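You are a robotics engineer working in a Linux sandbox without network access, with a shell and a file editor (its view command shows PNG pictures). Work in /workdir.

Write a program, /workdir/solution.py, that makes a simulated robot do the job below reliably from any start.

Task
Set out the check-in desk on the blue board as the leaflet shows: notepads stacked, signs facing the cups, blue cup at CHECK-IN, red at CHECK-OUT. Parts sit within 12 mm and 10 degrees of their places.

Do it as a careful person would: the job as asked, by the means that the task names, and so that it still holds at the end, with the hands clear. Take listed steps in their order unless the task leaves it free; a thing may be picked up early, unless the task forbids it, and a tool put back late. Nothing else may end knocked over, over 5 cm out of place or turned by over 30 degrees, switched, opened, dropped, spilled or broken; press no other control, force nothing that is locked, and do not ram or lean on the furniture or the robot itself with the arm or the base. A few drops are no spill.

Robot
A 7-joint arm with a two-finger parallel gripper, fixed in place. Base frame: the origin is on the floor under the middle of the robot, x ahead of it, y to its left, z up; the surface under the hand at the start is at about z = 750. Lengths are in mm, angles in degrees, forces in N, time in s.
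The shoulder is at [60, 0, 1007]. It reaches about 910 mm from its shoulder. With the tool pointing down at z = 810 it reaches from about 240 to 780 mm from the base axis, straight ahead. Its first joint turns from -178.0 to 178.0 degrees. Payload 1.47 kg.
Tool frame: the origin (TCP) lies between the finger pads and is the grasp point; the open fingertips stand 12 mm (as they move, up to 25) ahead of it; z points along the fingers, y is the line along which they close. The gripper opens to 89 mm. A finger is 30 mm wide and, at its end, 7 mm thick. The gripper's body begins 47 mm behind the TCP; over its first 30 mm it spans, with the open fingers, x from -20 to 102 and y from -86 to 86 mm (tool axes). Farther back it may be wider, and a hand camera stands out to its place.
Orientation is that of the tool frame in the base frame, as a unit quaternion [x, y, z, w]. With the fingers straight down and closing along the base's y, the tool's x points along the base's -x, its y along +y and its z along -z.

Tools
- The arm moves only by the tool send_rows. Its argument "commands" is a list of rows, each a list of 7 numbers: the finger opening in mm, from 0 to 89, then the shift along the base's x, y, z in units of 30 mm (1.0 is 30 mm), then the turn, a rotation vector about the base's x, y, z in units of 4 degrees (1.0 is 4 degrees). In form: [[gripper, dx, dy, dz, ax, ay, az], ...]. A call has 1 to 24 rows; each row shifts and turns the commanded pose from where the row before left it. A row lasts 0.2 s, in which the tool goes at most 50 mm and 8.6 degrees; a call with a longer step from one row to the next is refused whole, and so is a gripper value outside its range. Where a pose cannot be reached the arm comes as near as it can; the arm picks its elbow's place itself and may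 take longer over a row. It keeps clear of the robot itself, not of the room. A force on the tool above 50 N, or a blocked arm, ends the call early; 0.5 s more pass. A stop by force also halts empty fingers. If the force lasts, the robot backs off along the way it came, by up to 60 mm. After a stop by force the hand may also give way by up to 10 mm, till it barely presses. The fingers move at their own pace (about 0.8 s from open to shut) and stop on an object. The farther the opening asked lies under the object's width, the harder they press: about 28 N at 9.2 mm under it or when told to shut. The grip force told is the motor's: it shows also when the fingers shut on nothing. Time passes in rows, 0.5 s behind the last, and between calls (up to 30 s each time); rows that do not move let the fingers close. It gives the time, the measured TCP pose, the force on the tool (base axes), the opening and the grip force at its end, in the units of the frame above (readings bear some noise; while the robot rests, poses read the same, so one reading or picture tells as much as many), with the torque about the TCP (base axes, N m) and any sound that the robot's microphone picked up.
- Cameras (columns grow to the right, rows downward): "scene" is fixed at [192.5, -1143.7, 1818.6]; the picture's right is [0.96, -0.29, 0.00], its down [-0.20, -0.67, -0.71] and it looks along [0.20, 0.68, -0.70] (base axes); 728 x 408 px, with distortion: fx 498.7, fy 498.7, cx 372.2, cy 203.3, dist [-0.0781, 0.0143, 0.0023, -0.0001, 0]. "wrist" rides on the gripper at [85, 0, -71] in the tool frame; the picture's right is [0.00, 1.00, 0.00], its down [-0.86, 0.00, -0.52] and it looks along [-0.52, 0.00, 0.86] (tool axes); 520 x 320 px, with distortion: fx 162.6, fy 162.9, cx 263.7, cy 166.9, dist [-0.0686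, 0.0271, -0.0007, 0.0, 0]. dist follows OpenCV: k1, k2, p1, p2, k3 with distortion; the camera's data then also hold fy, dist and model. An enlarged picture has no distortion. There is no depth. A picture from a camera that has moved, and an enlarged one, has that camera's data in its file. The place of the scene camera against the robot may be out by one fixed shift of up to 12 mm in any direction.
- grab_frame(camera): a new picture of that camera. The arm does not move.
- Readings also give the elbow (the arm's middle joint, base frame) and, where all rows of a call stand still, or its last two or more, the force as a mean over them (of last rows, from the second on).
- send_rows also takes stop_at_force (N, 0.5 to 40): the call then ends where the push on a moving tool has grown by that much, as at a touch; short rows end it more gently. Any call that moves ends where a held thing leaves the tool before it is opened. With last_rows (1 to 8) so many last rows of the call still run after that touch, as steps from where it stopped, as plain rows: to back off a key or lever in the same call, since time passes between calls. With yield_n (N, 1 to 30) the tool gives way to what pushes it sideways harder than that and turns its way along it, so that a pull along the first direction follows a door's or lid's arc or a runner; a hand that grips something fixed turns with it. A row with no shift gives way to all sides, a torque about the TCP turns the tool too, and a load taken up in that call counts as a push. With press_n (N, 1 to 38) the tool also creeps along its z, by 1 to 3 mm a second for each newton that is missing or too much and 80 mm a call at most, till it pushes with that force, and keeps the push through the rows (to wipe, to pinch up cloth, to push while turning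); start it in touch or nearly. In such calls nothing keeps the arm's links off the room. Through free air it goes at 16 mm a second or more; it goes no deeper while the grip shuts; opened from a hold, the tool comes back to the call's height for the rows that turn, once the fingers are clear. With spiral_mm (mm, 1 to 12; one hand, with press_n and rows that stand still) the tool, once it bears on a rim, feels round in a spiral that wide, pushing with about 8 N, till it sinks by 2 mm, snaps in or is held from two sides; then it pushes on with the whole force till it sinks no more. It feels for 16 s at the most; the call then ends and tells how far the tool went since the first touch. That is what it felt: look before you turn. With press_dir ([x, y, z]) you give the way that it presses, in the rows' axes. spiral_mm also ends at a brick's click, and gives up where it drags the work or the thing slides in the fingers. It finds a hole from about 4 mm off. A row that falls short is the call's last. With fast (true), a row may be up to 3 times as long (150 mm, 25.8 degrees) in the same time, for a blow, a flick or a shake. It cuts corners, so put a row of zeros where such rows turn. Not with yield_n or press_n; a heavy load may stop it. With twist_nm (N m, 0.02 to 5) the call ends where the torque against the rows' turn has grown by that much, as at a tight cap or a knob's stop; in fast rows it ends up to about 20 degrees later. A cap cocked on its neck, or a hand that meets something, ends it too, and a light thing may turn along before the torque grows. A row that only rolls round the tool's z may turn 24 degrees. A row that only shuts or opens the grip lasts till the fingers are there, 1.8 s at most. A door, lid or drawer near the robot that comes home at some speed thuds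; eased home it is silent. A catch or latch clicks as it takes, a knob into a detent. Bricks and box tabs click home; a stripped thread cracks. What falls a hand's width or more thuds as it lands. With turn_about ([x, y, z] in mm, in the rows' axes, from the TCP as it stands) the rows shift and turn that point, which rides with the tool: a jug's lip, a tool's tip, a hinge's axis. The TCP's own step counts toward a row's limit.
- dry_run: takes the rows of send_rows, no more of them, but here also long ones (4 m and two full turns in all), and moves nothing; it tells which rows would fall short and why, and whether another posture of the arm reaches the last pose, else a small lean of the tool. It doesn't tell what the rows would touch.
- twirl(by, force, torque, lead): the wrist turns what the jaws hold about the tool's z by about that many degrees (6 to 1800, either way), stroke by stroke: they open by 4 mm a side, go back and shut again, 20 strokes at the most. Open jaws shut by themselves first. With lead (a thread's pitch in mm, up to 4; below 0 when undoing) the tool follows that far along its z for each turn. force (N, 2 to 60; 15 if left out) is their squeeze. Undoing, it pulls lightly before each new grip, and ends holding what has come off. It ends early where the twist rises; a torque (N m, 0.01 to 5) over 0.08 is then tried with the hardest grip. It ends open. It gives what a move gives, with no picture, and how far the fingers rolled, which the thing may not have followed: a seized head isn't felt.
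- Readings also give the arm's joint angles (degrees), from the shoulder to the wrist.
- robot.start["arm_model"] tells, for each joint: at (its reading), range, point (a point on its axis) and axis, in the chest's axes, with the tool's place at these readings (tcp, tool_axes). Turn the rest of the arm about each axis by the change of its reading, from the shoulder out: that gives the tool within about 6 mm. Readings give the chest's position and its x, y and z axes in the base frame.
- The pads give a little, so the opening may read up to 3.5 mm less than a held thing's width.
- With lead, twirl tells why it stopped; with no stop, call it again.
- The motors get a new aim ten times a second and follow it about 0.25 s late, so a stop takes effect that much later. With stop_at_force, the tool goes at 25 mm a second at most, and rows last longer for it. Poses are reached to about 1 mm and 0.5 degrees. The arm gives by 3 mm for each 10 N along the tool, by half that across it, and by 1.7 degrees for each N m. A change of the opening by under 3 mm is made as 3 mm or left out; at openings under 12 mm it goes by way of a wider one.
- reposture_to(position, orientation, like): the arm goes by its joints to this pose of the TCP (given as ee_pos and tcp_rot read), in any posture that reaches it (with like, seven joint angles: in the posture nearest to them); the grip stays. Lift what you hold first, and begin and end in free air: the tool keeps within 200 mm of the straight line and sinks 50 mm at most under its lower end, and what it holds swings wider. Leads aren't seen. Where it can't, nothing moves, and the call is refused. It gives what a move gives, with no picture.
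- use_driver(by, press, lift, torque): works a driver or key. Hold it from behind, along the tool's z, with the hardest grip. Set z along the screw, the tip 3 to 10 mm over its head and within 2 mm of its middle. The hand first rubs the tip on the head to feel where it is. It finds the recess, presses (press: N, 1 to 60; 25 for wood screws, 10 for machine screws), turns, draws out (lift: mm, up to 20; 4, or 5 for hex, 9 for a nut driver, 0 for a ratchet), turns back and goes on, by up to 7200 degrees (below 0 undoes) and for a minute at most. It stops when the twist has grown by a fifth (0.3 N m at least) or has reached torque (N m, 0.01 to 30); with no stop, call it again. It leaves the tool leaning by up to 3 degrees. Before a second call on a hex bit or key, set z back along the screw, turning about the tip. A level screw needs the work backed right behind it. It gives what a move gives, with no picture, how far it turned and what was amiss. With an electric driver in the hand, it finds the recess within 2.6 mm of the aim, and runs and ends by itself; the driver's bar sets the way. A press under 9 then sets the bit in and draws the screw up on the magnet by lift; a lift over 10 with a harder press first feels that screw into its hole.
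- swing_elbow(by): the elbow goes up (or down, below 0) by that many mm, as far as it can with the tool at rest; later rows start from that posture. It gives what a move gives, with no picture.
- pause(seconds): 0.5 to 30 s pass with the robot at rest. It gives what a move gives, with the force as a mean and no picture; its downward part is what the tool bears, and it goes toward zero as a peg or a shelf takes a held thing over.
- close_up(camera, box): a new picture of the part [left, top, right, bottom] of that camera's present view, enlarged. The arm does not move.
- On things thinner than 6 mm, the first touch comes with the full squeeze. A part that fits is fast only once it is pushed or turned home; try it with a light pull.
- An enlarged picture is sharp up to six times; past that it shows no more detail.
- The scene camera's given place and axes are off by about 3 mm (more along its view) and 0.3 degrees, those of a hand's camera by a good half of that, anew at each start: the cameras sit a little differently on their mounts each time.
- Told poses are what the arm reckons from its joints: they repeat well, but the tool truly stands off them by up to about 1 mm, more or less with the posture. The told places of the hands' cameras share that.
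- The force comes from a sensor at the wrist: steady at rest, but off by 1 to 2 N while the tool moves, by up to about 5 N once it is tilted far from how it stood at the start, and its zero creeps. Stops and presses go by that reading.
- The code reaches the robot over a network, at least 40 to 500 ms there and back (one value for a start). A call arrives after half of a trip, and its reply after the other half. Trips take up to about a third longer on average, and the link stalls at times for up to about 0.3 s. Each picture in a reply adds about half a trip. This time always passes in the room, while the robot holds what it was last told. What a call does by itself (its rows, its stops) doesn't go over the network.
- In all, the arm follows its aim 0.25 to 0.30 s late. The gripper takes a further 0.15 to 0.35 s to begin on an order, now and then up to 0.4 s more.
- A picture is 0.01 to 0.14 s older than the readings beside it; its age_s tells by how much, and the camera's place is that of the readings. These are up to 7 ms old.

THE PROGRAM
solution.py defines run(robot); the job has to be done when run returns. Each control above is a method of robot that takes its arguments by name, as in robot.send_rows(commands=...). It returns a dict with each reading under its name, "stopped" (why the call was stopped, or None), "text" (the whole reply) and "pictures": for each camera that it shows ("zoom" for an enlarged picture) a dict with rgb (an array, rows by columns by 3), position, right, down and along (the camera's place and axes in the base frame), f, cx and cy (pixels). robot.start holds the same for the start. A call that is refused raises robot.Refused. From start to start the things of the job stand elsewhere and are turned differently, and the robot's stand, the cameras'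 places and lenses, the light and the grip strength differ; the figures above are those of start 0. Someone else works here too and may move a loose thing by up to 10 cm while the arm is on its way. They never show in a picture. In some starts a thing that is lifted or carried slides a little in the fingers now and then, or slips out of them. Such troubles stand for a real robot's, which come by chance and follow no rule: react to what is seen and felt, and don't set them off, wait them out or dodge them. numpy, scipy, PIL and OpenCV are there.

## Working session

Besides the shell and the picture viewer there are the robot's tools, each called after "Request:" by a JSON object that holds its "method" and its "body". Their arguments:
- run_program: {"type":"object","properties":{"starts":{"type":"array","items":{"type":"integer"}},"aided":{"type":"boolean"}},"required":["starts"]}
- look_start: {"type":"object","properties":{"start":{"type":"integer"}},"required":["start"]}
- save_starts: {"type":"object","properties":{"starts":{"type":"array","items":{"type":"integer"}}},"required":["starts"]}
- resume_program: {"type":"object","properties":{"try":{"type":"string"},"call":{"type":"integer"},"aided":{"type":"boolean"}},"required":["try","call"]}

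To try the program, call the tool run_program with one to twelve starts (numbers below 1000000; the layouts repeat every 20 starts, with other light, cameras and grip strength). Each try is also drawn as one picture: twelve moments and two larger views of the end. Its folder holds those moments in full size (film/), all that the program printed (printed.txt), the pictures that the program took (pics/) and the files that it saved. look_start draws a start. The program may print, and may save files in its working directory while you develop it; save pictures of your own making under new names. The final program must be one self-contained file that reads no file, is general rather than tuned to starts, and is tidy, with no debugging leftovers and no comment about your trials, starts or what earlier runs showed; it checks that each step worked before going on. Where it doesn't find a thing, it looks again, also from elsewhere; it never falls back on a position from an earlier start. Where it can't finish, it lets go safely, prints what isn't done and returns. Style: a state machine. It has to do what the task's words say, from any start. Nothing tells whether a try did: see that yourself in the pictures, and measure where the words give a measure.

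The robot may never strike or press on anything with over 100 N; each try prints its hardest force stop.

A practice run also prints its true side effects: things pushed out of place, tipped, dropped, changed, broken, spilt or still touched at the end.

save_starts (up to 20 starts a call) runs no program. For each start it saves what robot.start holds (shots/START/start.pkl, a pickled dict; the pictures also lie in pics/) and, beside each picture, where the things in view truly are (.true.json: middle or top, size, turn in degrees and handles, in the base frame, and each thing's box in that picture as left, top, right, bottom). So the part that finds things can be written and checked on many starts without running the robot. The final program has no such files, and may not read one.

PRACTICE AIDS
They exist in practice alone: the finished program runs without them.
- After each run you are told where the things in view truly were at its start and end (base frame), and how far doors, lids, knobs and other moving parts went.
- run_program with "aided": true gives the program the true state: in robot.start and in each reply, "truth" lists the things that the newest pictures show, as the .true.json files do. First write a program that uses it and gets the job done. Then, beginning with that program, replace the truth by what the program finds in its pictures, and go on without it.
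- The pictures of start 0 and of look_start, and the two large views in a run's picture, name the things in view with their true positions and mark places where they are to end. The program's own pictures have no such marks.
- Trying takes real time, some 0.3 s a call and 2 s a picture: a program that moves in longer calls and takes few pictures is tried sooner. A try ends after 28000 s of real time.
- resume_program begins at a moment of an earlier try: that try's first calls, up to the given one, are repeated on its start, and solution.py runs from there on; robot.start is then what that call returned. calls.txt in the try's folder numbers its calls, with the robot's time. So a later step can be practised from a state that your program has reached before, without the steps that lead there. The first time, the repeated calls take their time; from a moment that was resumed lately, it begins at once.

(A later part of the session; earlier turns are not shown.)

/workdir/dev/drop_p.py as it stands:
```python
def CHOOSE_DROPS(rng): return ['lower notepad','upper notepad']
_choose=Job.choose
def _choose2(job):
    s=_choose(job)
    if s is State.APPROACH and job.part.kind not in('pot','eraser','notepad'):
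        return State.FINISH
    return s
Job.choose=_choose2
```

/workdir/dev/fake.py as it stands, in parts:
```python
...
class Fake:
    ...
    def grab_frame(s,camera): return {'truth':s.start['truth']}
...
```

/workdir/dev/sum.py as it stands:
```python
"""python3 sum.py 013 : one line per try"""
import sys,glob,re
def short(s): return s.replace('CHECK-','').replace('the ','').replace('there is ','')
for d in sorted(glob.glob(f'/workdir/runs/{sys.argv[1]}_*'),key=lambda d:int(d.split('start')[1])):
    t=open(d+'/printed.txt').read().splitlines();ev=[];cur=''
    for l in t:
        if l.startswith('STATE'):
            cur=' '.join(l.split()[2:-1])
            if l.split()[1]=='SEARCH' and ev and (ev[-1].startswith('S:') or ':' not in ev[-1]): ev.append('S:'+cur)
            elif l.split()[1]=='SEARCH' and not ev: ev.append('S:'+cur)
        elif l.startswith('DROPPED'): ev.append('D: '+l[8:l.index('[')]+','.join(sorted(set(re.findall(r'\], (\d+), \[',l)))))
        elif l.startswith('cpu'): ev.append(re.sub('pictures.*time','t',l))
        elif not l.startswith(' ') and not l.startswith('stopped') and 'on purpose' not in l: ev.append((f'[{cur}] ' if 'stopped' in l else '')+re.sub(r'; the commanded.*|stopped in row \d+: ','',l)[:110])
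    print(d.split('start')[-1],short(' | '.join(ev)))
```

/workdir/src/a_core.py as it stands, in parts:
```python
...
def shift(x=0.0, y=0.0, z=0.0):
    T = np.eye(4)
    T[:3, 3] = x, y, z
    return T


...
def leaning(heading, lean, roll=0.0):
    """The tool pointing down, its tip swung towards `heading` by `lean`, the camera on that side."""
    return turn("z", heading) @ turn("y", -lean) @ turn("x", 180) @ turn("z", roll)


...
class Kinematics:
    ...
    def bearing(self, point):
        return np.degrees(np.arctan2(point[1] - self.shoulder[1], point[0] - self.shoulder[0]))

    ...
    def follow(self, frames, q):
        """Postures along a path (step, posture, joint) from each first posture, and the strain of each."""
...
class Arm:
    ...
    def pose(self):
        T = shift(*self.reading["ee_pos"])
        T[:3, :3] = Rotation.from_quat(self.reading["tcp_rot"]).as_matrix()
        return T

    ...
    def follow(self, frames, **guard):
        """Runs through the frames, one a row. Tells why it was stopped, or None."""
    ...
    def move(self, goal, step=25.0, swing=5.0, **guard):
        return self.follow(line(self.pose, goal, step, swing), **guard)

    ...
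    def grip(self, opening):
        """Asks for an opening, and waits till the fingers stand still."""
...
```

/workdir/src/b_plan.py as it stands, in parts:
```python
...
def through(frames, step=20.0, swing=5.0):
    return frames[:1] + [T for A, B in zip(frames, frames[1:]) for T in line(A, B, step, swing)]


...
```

```bash
cd /workdir; python3 dev/sum.py 030 | cut -c1-600; for s in 157 154; do echo == $s; awk '/DROPPED/{f=1} f' runs/030_start$s/printed.txt | grep -v '^  repo\|CHOOSE' | cut -c1-200 | head -60; done
```

```text
152 D: lower notepad 15 | drag: a pose is out of reach | Not in place: lower notepad, upper notepad, IN sign, OUT sign, IN holder, OUT holder,  | cpu 128 t 718.4 MB 355
153 D: lower notepad 13 | drag: a pose is out of reach | drag: a pose is out of reach | Not in place: lower notepad, upper notepad, IN sign, OUT sign, IN holder, OUT holder,  | cpu 132 t 676.0 MB 356
154 [pen pot] carry: held thing left tool | D: lower notepad 16 | D: upper notepad 27 | Not in place: IN sign, OUT sign, IN holder, OUT holder, blue cup, red cup, hand gel. | cpu 60 t 386.2 MB 354
155 take: pen pot has moved | D: lower notepad 18 | drag: no way to drag lower notepad | drag: no way to drag lower notepad | drag: no way to drag lower notepad | drag: no way to drag lower notepad | drag: no way to drag lower notepad | drag: no way to drag lower notepad | drag: no way to drag lower notepad | drag: no way to drag lower notepad | drag: no way to drag lower notepad | Not in place: lower notepad, upper notepad, IN sign, OUT sign, IN holder, OUT holder,  | cpu 74 t 470.8 MB 357
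156 D: lower notepad 53 | Not in place: lower notepad, upper notepad, IN sign, OUT sign, IN holder, OUT holder,  | cpu 113 t 678.5 MB 356
157 D: lower notepad 29 | Not in place: lower notepad, upper notepad, IN sign, OUT sign, IN holder, OUT holder,  | cpu 76 t 734.4 MB 356
== 157
DROPPED lower notepad [303.0, -285.1, 866.2] {"('yel', [398.0, -289.0, 800.0], 29, [756.0, 845.0])"}
stopped: let go on purpose [303.0, -285.1, 866.2] [0.1 1.4 0.8]
carry: let go on purpose
STATE RECOVER lower notepad 177.5
  grip 33 -> 32.8 0.1 F [0.1 1.3 0.8] [-0.05, 0.13, -0.17] [303.0, -285.1, 866.2]
STATE SEARCH lower notepad 184.0
  at [ 303.  -285.1  949. ] err [-0.1 -0.2  0.3] [0. 0. 0.] F [0.1 1.3 1. ] w 32.8 q [-92  -8   5 154  80  83 -56]
  at [ 439.5 -120.7  956.5] err [-0.1 -0.   0.2] [0.  0.  0.3] F [ 0.2 -0.8  0.3] w 32.8 q [ -1  -5   1 127 -34  74 125]
  at [ 279.7 -189.3  982.7] err [ 0.1  0.4 -0. ] [0.2 0.  0. ] F [0.1 0.4 0.5] w 32.8 q [-46 -62   5 167   7  50  -5]
  at [ 235.4 -357.4  956.5] err [ 0.5 -0.5 -0. ] [0.1 0.4 0.3] F [-0.1  0.6  0.4] w 32.8 q [ -77   -4   -4  127   33   74 -125]
  at [ 354.  -253.3 1020. ] err [-0.1 -0.4 -0.1] [ 0.4 -0.  -0.2] F [ 0.2 -0.1  0. ] w 32.8 q [-40 -17  -1 126   0  72   0]
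  found? lower notepad 1 (([ 386.8, -288.1,  756.2]), (-2.0), (0.64), 0.94, (5.0), 0, True) ERR [0.8 0.9 0.2 0. ]
STATE APPROACH lower notepad 214.1
  plan 0 0 None
STATE DRAG lower notepad 214.1
  grip 70.0 -> 70.0 0.1 F [ 0.1 -0.3  0. ] [0.04, 0.03, 0.0] [353.9, -253.6, 1019.9]
  at [ 417.3 -274.2  860.3] err [-0.2 -0.1  0.2] [-0.  -0.1  0. ] F [ 0.  -0.2  0.1] w 70.0 q [-38   5   0 130   0  45   7]
  confirm lower notepad [ 386.5 -288.3  756.3] 0.68 0.87 1.73 [0.4 0.2] DRAG ERR [ 0.5  0.7  0.3 -0.2]
  at [ 417.3 -274.2  810.3] err [ 0.  -0.   0.1] [-0.  -0.1  0. ] F [ 0.2 -0.1  0.3] w 70.0 q [-38  11   0 132   0  37   7]
stopped: stopped in row 10: the force on the tool changed by as much as was asked; the commanded pose now lies on the row's line, as far along as the tool got [418.0, -274.6, 780.4] [-0.1  0.2  1.3]
  at [ 284.4 -314.5  780.4] err [-0.6 -0.6 -0.5] [ 0.1 -0.1 -0.3] F [ 2.6 -0.2  4.5] w 70.4 q [-48   6  -7 146   2  28 -13]
  at [ 283.8 -315.1  859.9] err [-0.3  0.1 -1.8] [-0.   0.3  0.3] F [ 0.3 -0.3  0. ] w 69.6 q [-47  -6  -8 143  -1  43 -11]
STATE VERIFY lower notepad 235.9
  confirm lower notepad [ 243.9 -332.5  755.9] 0.07 0.14 1.71 [10.9  3.4] VERIFY ERR [-141.1  -43.5   -0.1   -1.5]
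STATE SEARCH lower notepad 235.9
  at [ 283.5 -315.   918.6] err [0.2 0.7 0.5] [0. 0. 0.] F [0.2 0.  0.1] w 69.6 q [-47 -13  -7 139  -2  54 -10]
  at [ 360.1 -201.1  956.5] err [ 0.7 -0.6 -0.1] [-0.1 -0.1 -0.3] F [ 0.  -1.   0.1] w 69.6 q [-60 -14  42 133 -25  72 121]
  at [ 186.7 -214.8 1202.7] err [-0.1 -0.  -0.4] [-0.3  0.4  0. ] F [0.1 0.1 0.7] w 69.6 q [-36 -59  -8 128 -15  87  16]
  at [ 186.7 -214.8  982.7] err [0.1 0.1 0.5] [ 0.1 -0.2  0.1] F [0.  0.  0.6] w 69.6 q [-38 -79 -17 170 -25  65  21]
  at [ 186.8 -214.7 1203.2] err [0.5 0.1 0.1] [0. 0. 0.] F [0.3 0.  0.4] w 69.6 q [-33 -60  -9 128 -16  88  18]
  at [  90.8 -359.9  956.5] err [ 0.3 -0.2 -0.1] [0.  0.1 0.1] F [0.2 0.7 0.4] w 69.6 q [ -55  -15  -46  134   23   71 -120]
  at [ 236.6 -299.3 1020. ] err [ 0.1  0.  -0.3] [ 0.2 -0.3  0.1] F [0.1 0.2 0.1] w 69.6 q [-60 -25   0 133   0  73   0]
  found? lower notepad 1 (([ 241.7, -324.8,  755.9]), (1.7), (0.08), 0.11, (5.0), 0, True) ERR [-143.3  -35.8   -0.1    3.7]
  found? lower notepad 3 (([ 385.5, -288.8,  755.7]), (-2.1), (0.7), 0.95, (4.1), 0, True) ERR [ 0.5  0.2 -0.3 -0.1]
STATE APPROACH lower notepad 271.1
  plan 0 0 None
STATE DRAG lower notepad 271.1
  grip 70.0 -> 69.6 0.0 F [0.2 0.  0. ] [-0.01, 0.04, 0.01] [236.6, -299.3, 1019.8]
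  at [ 416.1 -275.   859.7] err [-0.7  0.2  0.4] [0.5 0.  0.3] F [0.  0.  0.3] w 69.6 q [-42   5   4 130   0  45   8]
  confirm lower notepad [ 385.4 -289.   756.2] 0.67 0.87 1.71 [0.6 0.2] DRAG ERR [ 0.4 -0.   0.2 -0.2]
  at [ 416.1 -275.   809.7] err [-0.4  0.2 -0. ] [-0.2 -0.1 -0.1] F [ 0.2 -0.2  0.1] w 69.6 q [-36  11  -2 133   0  36   8]
stopped: stopped in row 9: the force on the tool changed by as much as was asked; the commanded pose now lies on the row's line, as far along as the tool got [416.2, -275.2, 780.6] [-0.1 -0.3  1. ]
  at [ 284.4 -314.6  780.6] err [-0.4 -1.2 -0.8] [ 0.3 -0.2 -0.2] F [ 2.5 -0.1  4.9] w 70.8 q [-46   6  -8 146   3  28 -12]
  at [ 284.  -315.8  859.8] err [-0.2  1.  -1.7] [-0.3  0.5  0.3] F [ 0.3  0.  -0.3] w 69.6 q [-45  -6  -9 143  -2  43  -9]
STATE VERIFY lower notepad 294.2
  confirm lower notepad [ 259.6 -324.3  755.9] 0.07 0.2 1.65 [7.4 3.3] VERIFY ERR [-124.4  -34.3   -0.1    5.2]
STATE SEARCH lower notepad 294.2
  at [ 283.8 -314.8  918.8] err [ 0.1  0.1 -0.4] [0.  0.  0.1] F [ 0.1  0.  -0.1] w 69.6 q [-45 -13  -9 138  -3  54  -8]
  at [ 360.1 -201.1  956.5] err [-0.2  0.2  0.2] [-0.1  0.1  0. ] F [ 0.2 -1.   0. ] w 69.6 q [-60 -14  43 134 -24  72 121]
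  at [ 186.7 -214.8 1202.7] err [ 0.6  0.4 -0.9] [0.2 0.1 0.2] F [0.1 0.1 0.5] w 69.6 q [-36 -59  -8 128 -14  87  16]
  at [ 186.7 -214.8  982.7] err [-0.   1.1  0.5] [ 0.1 -0.1  0.1] F [ 0.1 -0.2  0.6] w 69.6 q [-35 -80 -19 170 -28  66  23]
  at [ 186.7 -213.7 1203.2] err [-0.6 -0.1  0.3] [0.  0.1 0.1] F [0.3 0.  0.4] w 69.6 q [-28 -60 -10 127 -18  89  20]
  at [  90.8 -359.9  956.5] err [-0.  -0.1 -0.3] [0.  0.1 0.1] F [0.  0.8 0.5] w 69.6 q [ -56  -15  -46  134   23   71 -120]
  at [ 236.6 -299.3 1020. ] err [-0.1  0.4 -0.1] [-0.2  0.1 -0. ] F [ 0.1 -0.1 -0.1] w 69.6 q [-60 -26   0 133   0  73   0]
  found? lower notepad 1 (([ 242.1, -325.6,  755.9]), (2.0), (0.08), 0.11, (5.0), 0, True) ERR [-141.9  -35.6   -0.1    4. ]
  found? lower notepad 3 (([ 384.7, -289.1,  755.9]), (-2.2), (0.68), 0.95, (4.2), 0, True) ERR [ 0.7  0.9 -0.1 -0.2]
STATE APPROACH lower notepad 329.1
  plan 0 0 None
STATE DRAG lower notepad 329.1
  grip 70.0 -> 69.6 0.1 F [ 0.   0.1 -0.1] [-0.01, 0.01, 0.01] [236.5, -299.0, 1019.9]
== 154
DROPPED lower notepad [231.4, 124.6, 829.7] {"('yel', [324.0, 122.0, 783.0], 16, [756.0, 810.0])"}
stopped: let go on purpose [231.4, 124.6, 829.7] [ 0.5 -0.2  1.7]
  at [267.3 122.6 932.1] err [-0.   0.4  0.7] [ 0.  -0.5  0.1] F [ 0.5 -0.2  0.6] w 5.9 q [ 95 -18  -2 167 -58  96  59]
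  at [439.2  -4.9 946.1] err [ 0.3 -0.1 -0.5] [ 0.1  0.2 -0.2] F [ 0.6 -0.3  0.7] w 5.9 q [  61  -35  -39  174 -122   78   44]
STATE SET_DOWN lower notepad 264.5
  at [439.2  -4.9 853.1] err [ 0.6 -0.   0.5] [-0.2 -0.3 -0.1] F [ 0.6 -0.2  0.6] w 5.9 q [  72    4  -42  168 -120   73   77]
stopped: stopped in row 8: the force on the tool changed by as much as was asked; the commanded pose now lies on the row's line, as far along as the tool got [438.8, -3.8, 825.3] [ 0.7 -0.4  3.2]
  grip 32 -> 32.5 0.7 F [ 0.5 -0.3  1.1] [0.09, 0.27, 0.0] [439.2, -4.3, 824.4]
  at [442.7  -4.9 795.3] err [0.2 0.1 1. ] [-0.1 -0.2  0.1] F [ 0.6 -0.2  1.4] w 32.5 q [  67    7  -47  161 -120   48   61]
  at [428.7  -4.8 795.3] err [-0.2 -0.1 -0.3] [0.3 0.2 0. ] F [ 0.6 -0.3  1.5] w 32.5 q [  67    4  -47  163 -120   50   61]
  at [392.7  -4.8 807.3] err [ 0.  -1.5  0.2] [0.2 0.2 0.1] F [ 0.5 -0.3  1.5] w 32.5 q [  67   -9  -45  171 -117   58   54]
STATE PUSH lower notepad 279.1
  at [387.9  -1.  895.5] err [ 0.3  0.2 -0. ] [ 0.3  0.2 -0.2] F [0.  0.1 0.1] w 32.5 q [  0 -22   0 151   0  51   0]
  grip 70.0 -> 70.4 0.1 F [0.  0.1 0. ] [-0.02, 0.01, -0.01] [387.9, -1.7, 895.5]
  at [387.9  -1.  820.5] err [ 0.   0.6 -0.3] [ 0.1  0.1 -0.3] F [0.  0.1 0.1] w 70.4 q [  0 -11   0 157   0  35   0]
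  at [387.9  -1.  795.5] err [-0.4 -0.5 -0. ] [-0.1 -0.5  0.3] F [0.2 0.2 0.1] w 70.4 q [  0  -7   0 158   0  28   0]
stopped: stopped in row 16: the force on the tool changed by as much as was asked; the commanded pose now lies on the row's line, as far along as the tool got [439.4, -1.0, 795.9] [-0.5  0.2  0.2]
  at [423.9  -1.  795.8] err [ 0.2 -0.1  0.3] [ 0.1 -0.1  0.2] F [0.1 0.1 0. ] w 70.4 q [  0  -1   0 150   0  30  -1]
  at [423.9  -1.  895.8] err [-0.2 -0.8 -0.3] [ 0.1 -0.1  0.2] F [0.2 0.1 0. ] w 70.4 q [  0 -15   0 145   0  50  -1]
STATE VERIFY lower notepad 297.0
  confirm lower notepad [542.8  -6.  780.6] 0.77 0.97 1.34 [4.8 0.2] VERIFY ERR [-0.2  0.   0.6  0. ]
STATE APPROACH upper notepad 297.0
  plan 56 52 (11.4, 7.2, 33, [0.79, 0.62, -0.0], [-82.0, 5.0, 3.0], [-93.0, 42.0, 0.0, 99.0, 45.0, 98.0, -45.0], [542.0, -1.0, 786.0])
  grip 33 -> 32.5 0.0 F [0.1 0.2 0.1] [-0.04, 0.02, -0.02] [423.7, -1.7, 895.3]
  at [ 220.7 -408.   826.9] err [ 0.9 -0.3  0. ] [-0.1  0.1  0.1] F [0.3 0.6 0.6] w 32.5 q [-91  42  -2  98  46  98 -46]
  confirm upper notepad [ 357.3 -416.6  790.1] 0.78 0.99 1.62 [1.9 0.1] APPROACH ERR [ 0.3  0.4  0.1 -0.1]
STATE TAKE upper notepad 311.0
  at [ 222.2 -406.8  827.1] err [-0.2  0.6 -0.1] [ 0.   0.  -0.1] F [0.2 0.6 0.8] w 32.5 q [-91  42  -2  99  46  98 -46]
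  at [ 280.  -408.9  798.9] err [-0.1 -0.   0.2] [-0.1 -0.4 -0.1] F [0.4 0.6 0.7] w 32.5 q [-87  46   1  98  50  93 -45]
  confirm upper notepad [ 358.1 -415.   789.9] 0.82 0.98 1.46 [1.8 0.4] TAKE ERR [ 0.1  1.  -0.1 -0.4]
  at [ 280.9 -406.8  798.7] err [-0.3 -0.5  0.6] [0.1 0.1 0.3] F [0.3 0.3 0.5] w 32.5 q [-87  46   1  98  50  93 -44]
  at [ 279.9 -406.8  822.3] err [ 0.7  0.3 -0.1] [ 0.1  0.3 -0. ] F [0.4 0.6 0.4] w 32.5 q [-92  48   4  97  54  99 -52]
  grip 0 -> 5.9 27.3 F [0.8 0.7 1. ] [-0.2, 0.11, -0.02] [280.8, -406.5, 822.2]
STATE CARRY upper notepad 323.8
  at [ 280.8 -406.5  837.2] err [-0.3  0.4  0.1] [ 0.1  0.1 -0. ] F [ 0.4  0.7 -0.3] w 5.9 q [-92  46   4  98  54 100 -52]
DROPPED upper notepad [323.5, -227.5, 861.9] {"('yel', [401.0, -226.0, 808.0], 27, [750.0, 866.0])"}
stopped: let go on purpose [323.5, -227.5, 861.9] [0.4 0.7 0.9]
  at [ 360.  -188.3  903.8] err [-0.  -0.2  0.4] [-0.3 -0.5  0.2] F [ 0.4  0.8 -0.2] w 5.9 q [-83  10  10 145  67  88 -58]
  at [422.5   3.8 943.8] err [-0.4 -0.3 -0.1] [0.  0.3 0.1] F [ 0.4  0.6 -0.3] w 5.9 q [-64 -24  28 170 102  84 -49]
STATE SET_DOWN upper notepad 351.3
  at [422.5   3.8 858.8] err [ 0.7 -0.4  0.3] [ 0.1 -0.2 -0.3] F [ 0.5  0.7 -0.1] w 5.9 q [-65   5  28 165 102  76 -72]
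stopped: stopped in row 9: the force on the tool changed by as much as was asked; the commanded pose now lies on the row's line, as far along as the tool got [422.3, 3.6, 825.8] [0.1 0.9 0.4]
  grip 32 -> 32.5 0.1 F [0.4 0.7 0.2] [-0.13, 0.17, -0.06] [422.3, 3.6, 826.0]
  at [426.    3.8 801.3] err [ 0.9 -0.1 -0.4] [ 0.2  0.1 -0.3] F [0.2 0.7 0.5] w 31.9 q [-60   9  33 159 102  56 -54]
  at [412.    3.9 801.3] err [-1.2  0.2 -0.1] [ 0.1 -0.1  0.2] F [0.2 0.6 0.4] w 31.9 q [-61   7  32 162 100  58 -54]
  at [376.    3.9 813.3] err [ 0.6  0.1 -0. ] [0.2 0.1 0.2] F [0.4 0.9 0.5] w 31.9 q [-63  -2  29 168  96  63 -52]
STATE PUSH upper notepad 366.2
  at [371.9  -1.  901.1] err [-0.5  0.2 -0.8] [-0. -0. -0.] F [0.  0.2 0.1] w 31.9 q [ -1 -27   0 154   0  53   0]
  grip 70.0 -> 70.1 0.1 F [0.  0.3 0.1] [-0.04, 0.03, -0.01] [371.4, -0.9, 900.3]
  at [371.9  -1.  826.1] err [0.  0.  0.3] [-0.   0.1 -0. ] F [-0.2  0.2  0. ] w 70.1 q [ -1 -16   0 159   0  36   0]
  at [371.9  -1.  801.1] err [0.5 0.1 0.4] [-0.   0.1 -0. ] F [-0.2  0.2  0.2] w 70.1 q [ -1 -11   0 160   0  30   0]
stopped: stopped in row 20: the force on the tool changed by as much as was asked; the commanded pose now lies on the row's line, as far along as the tool got [439.4, -1.0, 801.8] [-0.9  0.1  0.5]
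  at [419.1  -1.  801.6] err [ 0.6 -0.2  0. ] [-0. -0. -0.] F [ 0.1  0.3 -0.1] w 70.1 q [ -1  -2   0 151   0  31   0]
  at [419.1  -1.  901.6] err [-0.3  0.  -0.3] [-0. -0. -0.] F [-0.1  0.1 -0.1] w 70.1 q [ -1 -16   0 145   0  51   0]
STATE VERIFY upper notepad 384.4
  confirm upper notepad [542.6   2.5 786. ] 0.75 0.98 1.32 [3.7 0.1] VERIFY ERR [-0.4  0.5 -0.  -0.1]
STATE FINISH CHECK-IN sign 384.4
  at [418.8  -1.  968.5] err [ 0.2 -0.4  0.6] [0. 0. 0.] F [0.  0.2 0. ] w 70.1 q [ -1 -22   0 138   0  64   0]
Not in place: CHECK-IN sign, CHECK-OUT sign, CHECK-IN holder, CHECK-OUT holder, blue cup, red cup, hand gel.
cpu 60 pictures 52 time 386.2 MB 354
```

```bash
cd /workdir; grep -n "press_n" runs/030_start157/calls.txt | cut -c1-200 | head -3; sed -n '120,135p' runs/030_start157/calls.txt | cut -c1-160; for s in 152 153 155 156; do echo == $s; awk '/DROPPED/{f=1} f' runs/030_start$s/printed.txt | grep 'DROPPED\|found? lower notepad [13] ((\|DRAG ERR\|^drag\|^stopped' | cut -c1-220 | sed 's/the force on the tool.*got//' | head -12; done
```

```text
120 182.9 s send_rows
121 184.0 s pause
122 185.6 s send_rows
123 187.5 s reposture_to
124 189.3 s reposture_to
125 191.0 s reposture_to
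126 192.8 s reposture_to
127 193.9 s send_rows
128 194.1 s close_up
129 196.1 s reposture_to
130 197.8 s reposture_to
131 199.6 s reposture_to
132 200.7 s send_rows
133 200.8 s close_up
134 202.8 s reposture_to
135 204.7 s reposture_to
== 152
DROPPED lower notepad [431.4, 125.2, 946.3] {"('yel', [456.0, 152.0, 779.0], 15, [750.0, 808.0])"}
stopped: let go on purpose [431.4, 125.2, 946.3] [-0.4 -0.5 -1.5]
  found? lower notepad 1 (([514.9, 139.8, 749.9]), (3.1), (0.13), 0.47, (4.9), 0, True) ERR [ 58.9 -12.2  -0.1   1.1] tilt 15
  found? lower notepad 3 (([455.6, 151.1, 776.6]), (1.4), (0.55), 0.97, (4.9), 16, True) ERR [-0.4 -0.9 26.6 -0.6] tilt 15
  confirm lower notepad [455.4 150.5 777.2] 0.72 0.97 1.42 [0.8 0.9] DRAG ERR [-0.6 -1.5 27.2 -0.6] tilt 15
stopped: stopped in row 9:  [500.6, 156.4, 793.4] [ 1.  -0.3  0.6]
drag: a pose is out of reach
  found? lower notepad 1 (([329.9,   2.1, 756. ]), (2.4), (0.24), 0.65, (3.9), 0, True) ERR [ -1.1 -20.9   0.    1.4] tilt 13
  found? lower notepad 3 (([331.1,  22.6, 779.7]), (1.0), (0.53), 0.97, (4.0), 13, True) ERR [ 0.1 -0.4 23.7  0. ] tilt 13
  confirm lower notepad [331.7  22.4 778.8] 0.73 0.98 1.55 [1.1 0.5] DRAG ERR [ 0.7 -0.6 22.8  0.1] tilt 13
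stopped: stopped in row 9:  [334.1, -23.2, 797.3] [-0.1 -0.3  0.6]
  found? lower notepad 1 (([330.,   2., 756.]), (2.4), (0.24), 0.65, (3.9), 0, True) ERR [ -1.  -21.    0.    1.4] tilt 13
== 153
DROPPED lower notepad [243.6, -410.5, 851.4] {"('yel', [354.0, -421.0, 782.0], 13, [756.0, 809.0])"}
stopped: let go on purpose [243.6, -410.5, 851.4] [-0.1  0.5 -0.4]
  found? lower notepad 1 (([ 333.8, -418.5,  750. ]), (0.3), (0.18), 0.8, (5.0), 0, True) ERR [-20.2   2.5  -6.    3.3] tilt 13
  found? lower notepad 3 (([ 353.4, -420.9,  780.3]), (-3.2), (0.54), 0.98, (4.8), 12, True) ERR [-0.6  0.1 24.3 -0.2] tilt 13
  confirm lower notepad [ 353.8 -418.6  777.7] 0.83 0.99 1.46 [3.5 0.6] DRAG ERR [-0.2  2.4 21.7 -0.1] tilt 13
stopped: stopped in row 9:  [355.8, -375.8, 797.8] [-0.5  0.5  0.8]
  found? lower notepad 1 (([ 336.5, -311.2,  756.4]), (-3.2), (0.12), 0.21, (4.9), 0, True) ERR [-17.5 109.8   0.4  -0.2] tilt 12
  found? lower notepad 3 (([ 353.7, -421.2,  777.9]), (-3.0), (0.6), 0.96, (4.1), 10, True) ERR [-0.3 -0.2 21.9  0. ] tilt 12
  confirm lower notepad [ 353.5 -421.4  778.7] 0.73 0.97 1.45 [0.9 0.5] DRAG ERR [-0.5 -0.4 22.7 -0. ] tilt 12
stopped: stopped in row 9:  [355.2, -375.6, 797.8] [-0.5  0.5  0.7]
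  found? lower notepad 1 (([ 336.6, -311.6,  756.4]), (-3.2), (0.12), 0.21, (5.0), 0, True) ERR [-17.4 109.4   0.4  -0.2] tilt 12
  found? lower notepad 3 (([ 353.7, -420.8,  777.8]), (-2.9), (0.61), 0.96, (4.1), 10, True) ERR [-0.3  0.2 21.8  0.1] tilt 12
== 155
DROPPED lower notepad [482.9, 149.4, 910.0] {"('yel', [695.0, 119.0, 779.0], 18, [750.0, 808.0])"}
stopped: let go on purpose [482.9, 149.4, 910.0] [-4.4 -0.7  2.1]
  found? lower notepad 1 (([560.1, 144.3, 755.9]), (9.5), (0.12), 0.08, (5.0), 0, True) ERR [-134.9   25.3    5.9    3.5] tilt 18
  found? lower notepad 3 (([693.2, 118.2, 776.8]), (6.1), (0.59), 0.94, (4.2), 18, False) ERR [-1.8 -0.8 26.8  0.1] tilt 18
drag: there is no way to drag the lower notepad
  found? lower notepad 1 (([692.9, 118.2, 777.3]), (6.3), (0.67), 0.95, (5.0), 18, True) ERR [-2.1 -0.8 27.3  0.3] tilt 18
drag: there is no way to drag the lower notepad
  found? lower notepad 1 (([692.9, 118.5, 777.2]), (6.2), (0.66), 0.95, (5.0), 18, True) ERR [-2.1 -0.5 27.2  0.2] tilt 18
drag: there is no way to drag the lower notepad
  found? lower notepad 1 (([693. , 118.4, 777.2]), (6.3), (0.67), 0.95, (5.0), 18, True) ERR [-2.  -0.6 27.2  0.3] tilt 18
drag: there is no way to drag the lower notepad
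  found? lower notepad 1 (([692.9, 118.5, 777.3]), (6.3), (0.65), 0.95, (5.0), 18, True) ERR [-2.1 -0.5 27.3  0.3] tilt 18
== 156
DROPPED lower notepad [315.2, 230.4, 926.3] {"('yel', [392.0, 236.0, 826.0], 53, [750.0, 902.0])"}
stopped: let go on purpose [315.2, 230.4, 926.3] [0.5 1.2 0.6]
  found? lower notepad 1 (([383.8, 236.9, 750.7]), (-3.9), (0.17), 0.75, (5.0), 0, True) ERR [20.8  1.9 -5.3  1.1] tilt 17
  found? lower notepad 3 (([363.2, 236.9, 787. ]), (-4.3), (0.59), 0.98, (5.0), 17, True) ERR [ 0.2  1.9 31.   0.7] tilt 17
  confirm lower notepad [363.4 237.5 788.2] 0.81 0.98 1.07 [1.4 0.3] DRAG ERR [ 0.4  2.5 32.2  0.6] tilt 17
stopped: stopped in row 8:  [360.4, 192.6, 804.2] [ 0.  -0.7  0.7]
  found? lower notepad 1 (([336.5, 100.6, 756.1]), (0.8), (0.14), 0.14, (4.0), 0, True) ERR [ -26.5 -134.4    0.1    4.8] tilt 17
  found? lower notepad 3 (([363.4, 236.8, 787.6]), (-4.1), (0.64), 0.98, (2.1), 17, True) ERR [ 0.4  1.8 31.6 -0.1] tilt 17
  confirm lower notepad [363.5 237.  788. ] 0.82 0.98 1.13 [0.6 0.9] DRAG ERR [ 0.5  2.  32.  -0.2] tilt 17
stopped: stopped in row 8:  [364.0, 192.3, 805.0] [ 0.2 -0.2 -0.1]
  found? lower notepad 1 (([336.3, 100.4, 755.7]), (0.3), (0.14), 0.14, (4.0), 0, True) ERR [ -26.7 -133.6   -0.3    4.3] tilt 17
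  found? lower notepad 3 (([363.4, 236.1, 787.4]), (-4.0), (0.62), 0.98, (2.1), 17, True) ERR [ 0.4  2.1 31.4  0. ] tilt 17
```

View /workdir/runs/030_start155/film.png

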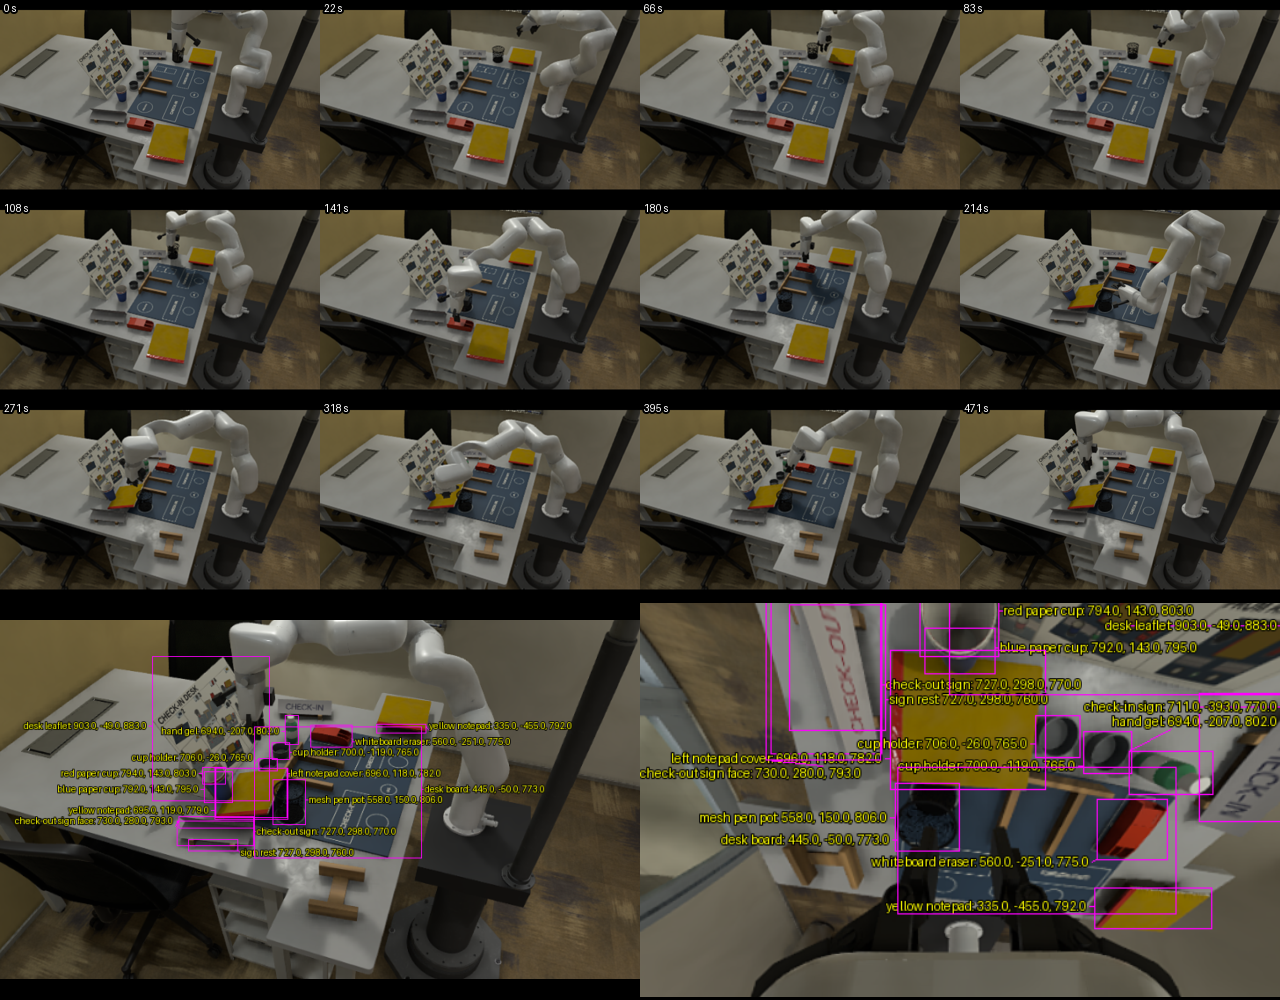

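```bash
cd /workdir; sed -n '143,160p' runs/030_start157/calls.txt | cut -c1-160; cat > dev/x6.py <<'E'

def run(robot):
    arm=Arm(robot)
    def pad():
        o=robot.grab_frame(camera='wrist');print('   pad',[(t['centre'],t['yaw']) for t in o['truth'] if t['name'] in('yellow notepad','desk board') and t['centre'][1]<0])
    print(arm.pose.round(2))
    arm.grip(70)
    top=shift(400,-285,860)@leaning(arm.model.bearing((400,-285)),0)
    arm.move(top);pad()
    for N,d in((8,(0,40)),(14,(0,40)),(22,(-40,0)),(32,(0,40))):
        arm.move(shift(0,0,795-arm.pose[2,3])@arm.pose)
        arm.move(shift(0,0,-25)@arm.pose,4,stop_at_force=3)
        arm.follow([arm.pose]*8,press_n=N)
        arm.follow(through([arm.pose,shift(*d)@arm.pose],5),press_n=N)
        arm.move(shift(0,0,50)@arm.pose);pad()
    print(' '*2600)
E
(cat src/a_core.py; sed -n '/^def through/,/^$/p' src/b_plan.py; echo; echo 'DBG=print'; cat dev/x6.py) > solution.py; python3 -m py_compile solution.py
```

```text
143 214.3 s close_up
144 214.5 s close_up
145 217.6 s send_rows
146 218.8 s pause
147 220.2 s reposture_to
148 221.3 s send_rows
149 221.4 s close_up
150 221.7 s close_up
151 223.6 s send_rows
152 226.4 s send_rows
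153 231.9 s send_rows
154 234.2 s send_rows
155 235.9 s send_rows
156 236.1 s close_up
157 236.3 s close_up
158 238.0 s send_rows
159 239.9 s reposture_to
160 241.6 s reposture_to
```

Request:
{"method": "resume_program", "body": {"try": "030_start157", "call": 146, "aided": true}}

```text
start 157: the program ran to its end; ended at 265 s after 28 calls; force stops 0; side effects: notepad cover is still touched; picture: runs/031_start157/film.png
truly, at the start (base frame, mm): mesh pen pot middle [513.0, -469.0, 800.0], turned -86.0 degrees; whiteboard eraser middle [511.0, 242.0, 769.0], turned 19.0 degrees; yellow notepad middle [325.0, 327.0, 792.0], turned -94.0 degrees; yellow notepad middle [331.0, -529.0, 792.0], turned -77.0 degrees; hand gel middle [737.0, -303.0, 802.0], turned -109.0 degrees; check-in sign middle [704.0, -453.0, 770.0], turned -169.0 degrees; check-out sign middle [718.0, 227.0, 770.0], turned 1.0 degrees; cup holder middle [727.0, -34.0, 765.0], turned -114.0 degrees; blue paper cup middle [708.0, 80.0, 790.0], turned -82.0 degrees; cup holder middle [725.0, -155.0, 765.0], turned -111.0 degrees; red paper cup middle [708.0, 80.0, 798.0], turned -82.0 degrees; desk board middle [445.0, -100.0, 773.0], turned -90.0 degrees; left notepad cover middle [325.0, 326.0, 795.0], turned to -0.0 degrees (shut 0.0, open 182.0); check-out sign face middle [718.0, 209.0, 793.0], turned to -0.9 degrees (shut -55.0, open 60.0); sign rest middle [718.0, 227.0, 760.0], turned 180.0 degrees
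truly, at the end (base frame, mm): mesh pen pot middle [560.0, 98.0, 806.0], turned -28.0 degrees; whiteboard eraser middle [563.0, -300.0, 775.0], turned 0.0 degrees; yellow notepad middle [325.0, 327.0, 792.0], turned -94.0 degrees; yellow notepad middle [386.0, -285.0, 758.0], turned -92.0 degrees; hand gel middle [737.0, -303.0, 802.0], turned -109.0 degrees; check-in sign middle [704.0, -453.0, 770.0], turned -169.0 degrees; check-out sign middle [718.0, 227.0, 770.0], turned 1.0 degrees; cup holder middle [727.0, -34.0, 765.0], turned -114.0 degrees; blue paper cup middle [708.0, 80.0, 790.0], turned -82.0 degrees; cup holder middle [725.0, -155.0, 765.0], turned -111.0 degrees; red paper cup middle [708.0, 80.0, 798.0], turned -82.0 degrees; right notepad cover middle [386.0, -286.0, 761.0], turned to -0.0 degrees (shut 0.0, open 182.0); desk board middle [445.0, -100.0, 773.0], turned -90.0 degrees; notepad rest middle [331.0, -529.0, 770.0], turned -77.0 degrees; check-in sign face middle [701.0, -435.0, 793.0], turned to -0.9 degrees (shut -55.0, open 60.0); sign rest middle [704.0, -453.0, 760.0], turned 11.0 degrees
truly, parts that move: left notepad cover turns from 0 (shut) to 182 (open) degrees: -0 at the start, -0 to -0 on the way, -0 at the end; check-out sign face turns from -55 (shut) to 60 (open) degrees: -0.9 at the start, -0.9 to -0.9 on the way, -0.9 at the end; right notepad cover turns from 0 (shut) to 182 (open) degrees: -0 at the start, -0 to -0 on the way, -0 at the end; check-in sign face turns from -55 (shut) to 60 (open) degrees: -0.9 at the start, -0.9 to -0.9 on the way, -0.9 at the end
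```

```bash
cd /workdir; cut -c1-200 runs/031_start157/printed.txt | sed 's/the force on the tool.*got//'
```

```text
[[ 7.600e-01 -6.500e-01  0.000e+00  3.537e+02]
 [-6.500e-01 -7.600e-01  0.000e+00 -2.534e+02]
 [-0.000e+00 -1.000e-02 -1.000e+00  1.020e+03]
 [ 0.000e+00  0.000e+00  0.000e+00  1.000e+00]]
  grip 70 -> 70.0 0.0 F [ 0.  -0.2  0.2] [0.02, 0.0, 0.0] [353.7, -253.4, 1020.0]
  at [ 400. -285.  860.] err [ 0.1  0.1 -0.1] [-0.1  0.  -0.3] F [ 0.1 -0.1  0.5] w 70.0 q [-38   4  -2 132   0  45   0]
   pad [([386.0, -289.0, 758.0], -92.0), ([445.0, -100.0, 773.0], -90.0)]
  at [ 400.1 -284.9  795. ] err [0.2 0.4 0. ] [ 0.1 -0.  -0. ] F [ 0.1 -0.3  0.1] w 70.0 q [-38  12  -2 134   1  34   0]
stopped: stopped in row 6:  [400.3, -284.5, 780.5] [-0.2 -0.1  1.2]
  at [ 400.3 -284.5  780.5] err [ 1.5 -1.2  0.8] [-0.2 -0.3  0.1] F [0.5 0.1 8.3] w 66.0 q [-38  14  -2 134   1  31   0]
  at [ 401.8 -245.7  781.3] err [ 0.5 -1.5 -1.8] [-0.3 -0.1 -0. ] F [-0.3 -1.  11.3] w 71.6 q [-34  11  -1 139   0  29   4]
stopped: stopped in row 3: the held thing left the tool; the commanded pose is now the measured one [399.8, -244.5, 823.4] [ 0.3 -0.1  0. ]
   pad [([386.0, -287.0, 758.0], -92.0), ([445.0, -100.0, 773.0], -90.0)]
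  at [ 399.8 -244.5  795. ] err [-0.3  0.  -0.2] [0. 0. 0.] F [ 0.2 -0.1  0.2] w 69.6 q [-34   8  -2 140   0  32   4]
stopped: stopped in row 6:  [400.2, -244.7, 780.4] [-0.2 -0.4  0.7]
  at [ 400.2 -244.7  780.4] err [ 2.1 -1.   0.1] [-0.1  0.   0.1] F [-5.   3.8 18.9] w 67.2 q [-34  11  -2 139   0  30   4]
stopped: stopped in row 5: the held thing left the tool; the commanded pose is now the measured one [403.8, -240.8, 782.0] [ 0.  -0.3  0.1]
  at [ 403.8 -240.8  832. ] err [-0.1  0.5 -0.3] [-0.1 -0.2 -0.1] F [0.2 0.1 0. ] w 70.4 q [-32   2  -2 139  -2  37   7]
   pad [([387.0, -285.0, 758.0], -92.0), ([445.0, -100.0, 773.0], -90.0)]
  at [ 403.7 -240.3  795. ] err [-0.2  0.   0.3] [0. 0. 0.] F [ 0.  -0.2  0.3] w 70.4 q [-32   8  -3 140  -2  31   7]
stopped: stopped in row 6:  [403.8, -240.8, 781.3] [-0.4 -0.3  1.1]
  at [ 403.8 -240.8  781.3] err [ 2.8 -1.  -1.8] [0.  0.1 0.1] F [-2.4  1.8 20. ] w 69.2 q [-32  11  -3 140  -1  28   7]
  at [ 366.6 -241.8  779.5] err [  2.7  -1.1 -20.1] [-0.5 -0.6  0.1] F [ 3.3 -1.4 11.3] w 77.2 q [-34  10  -4 146  -1  22   3]
stopped: stopped in row 3: the held thing left the tool; the commanded pose is now the measured one [363.0, -240.6, 800.9] [-0.1  0.   0.1]
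   pad [([386.0, -286.0, 758.0], -92.0), ([445.0, -100.0, 773.0], -90.0)]
  at [ 363.  -240.6  795. ] err [ 0.3 -0.2 -0.2] [ 0.1  0.2 -0. ] F [ 0.  -0.2  0.1] w 69.6 q [-34   3  -5 147  -2  29   4]
stopped: stopped in row 6:  [362.6, -240.7, 781.3] [ 0.4 -0.2  0.7]
  at [ 362.6 -240.7  781.3] err [  4.6  -4.7 -11.3] [-0.4 -0.4  0. ] F [ 0.5 -1.4 16.2] w 74.0 q [-33   8  -5 147  -1  24   3]
  at [ 367.2 -205.4  770. ] err [  3.6  -9.3 -29.6] [-1.2 -0.2 -0. ] F [ -1.  -15.   29.2] w 91.2 q [-28  12  -6 150  -4  16  10]
stopped: stopped in row 3: the held thing left the tool; the commanded pose is now the measured one [363.6, -202.6, 774.5] [ 0.4 -0.4  3.8]
   pad [([386.0, -285.0, 758.0], -92.0), ([445.0, -100.0, 773.0], -90.0)]
                                                                                                                                                                                                        
```

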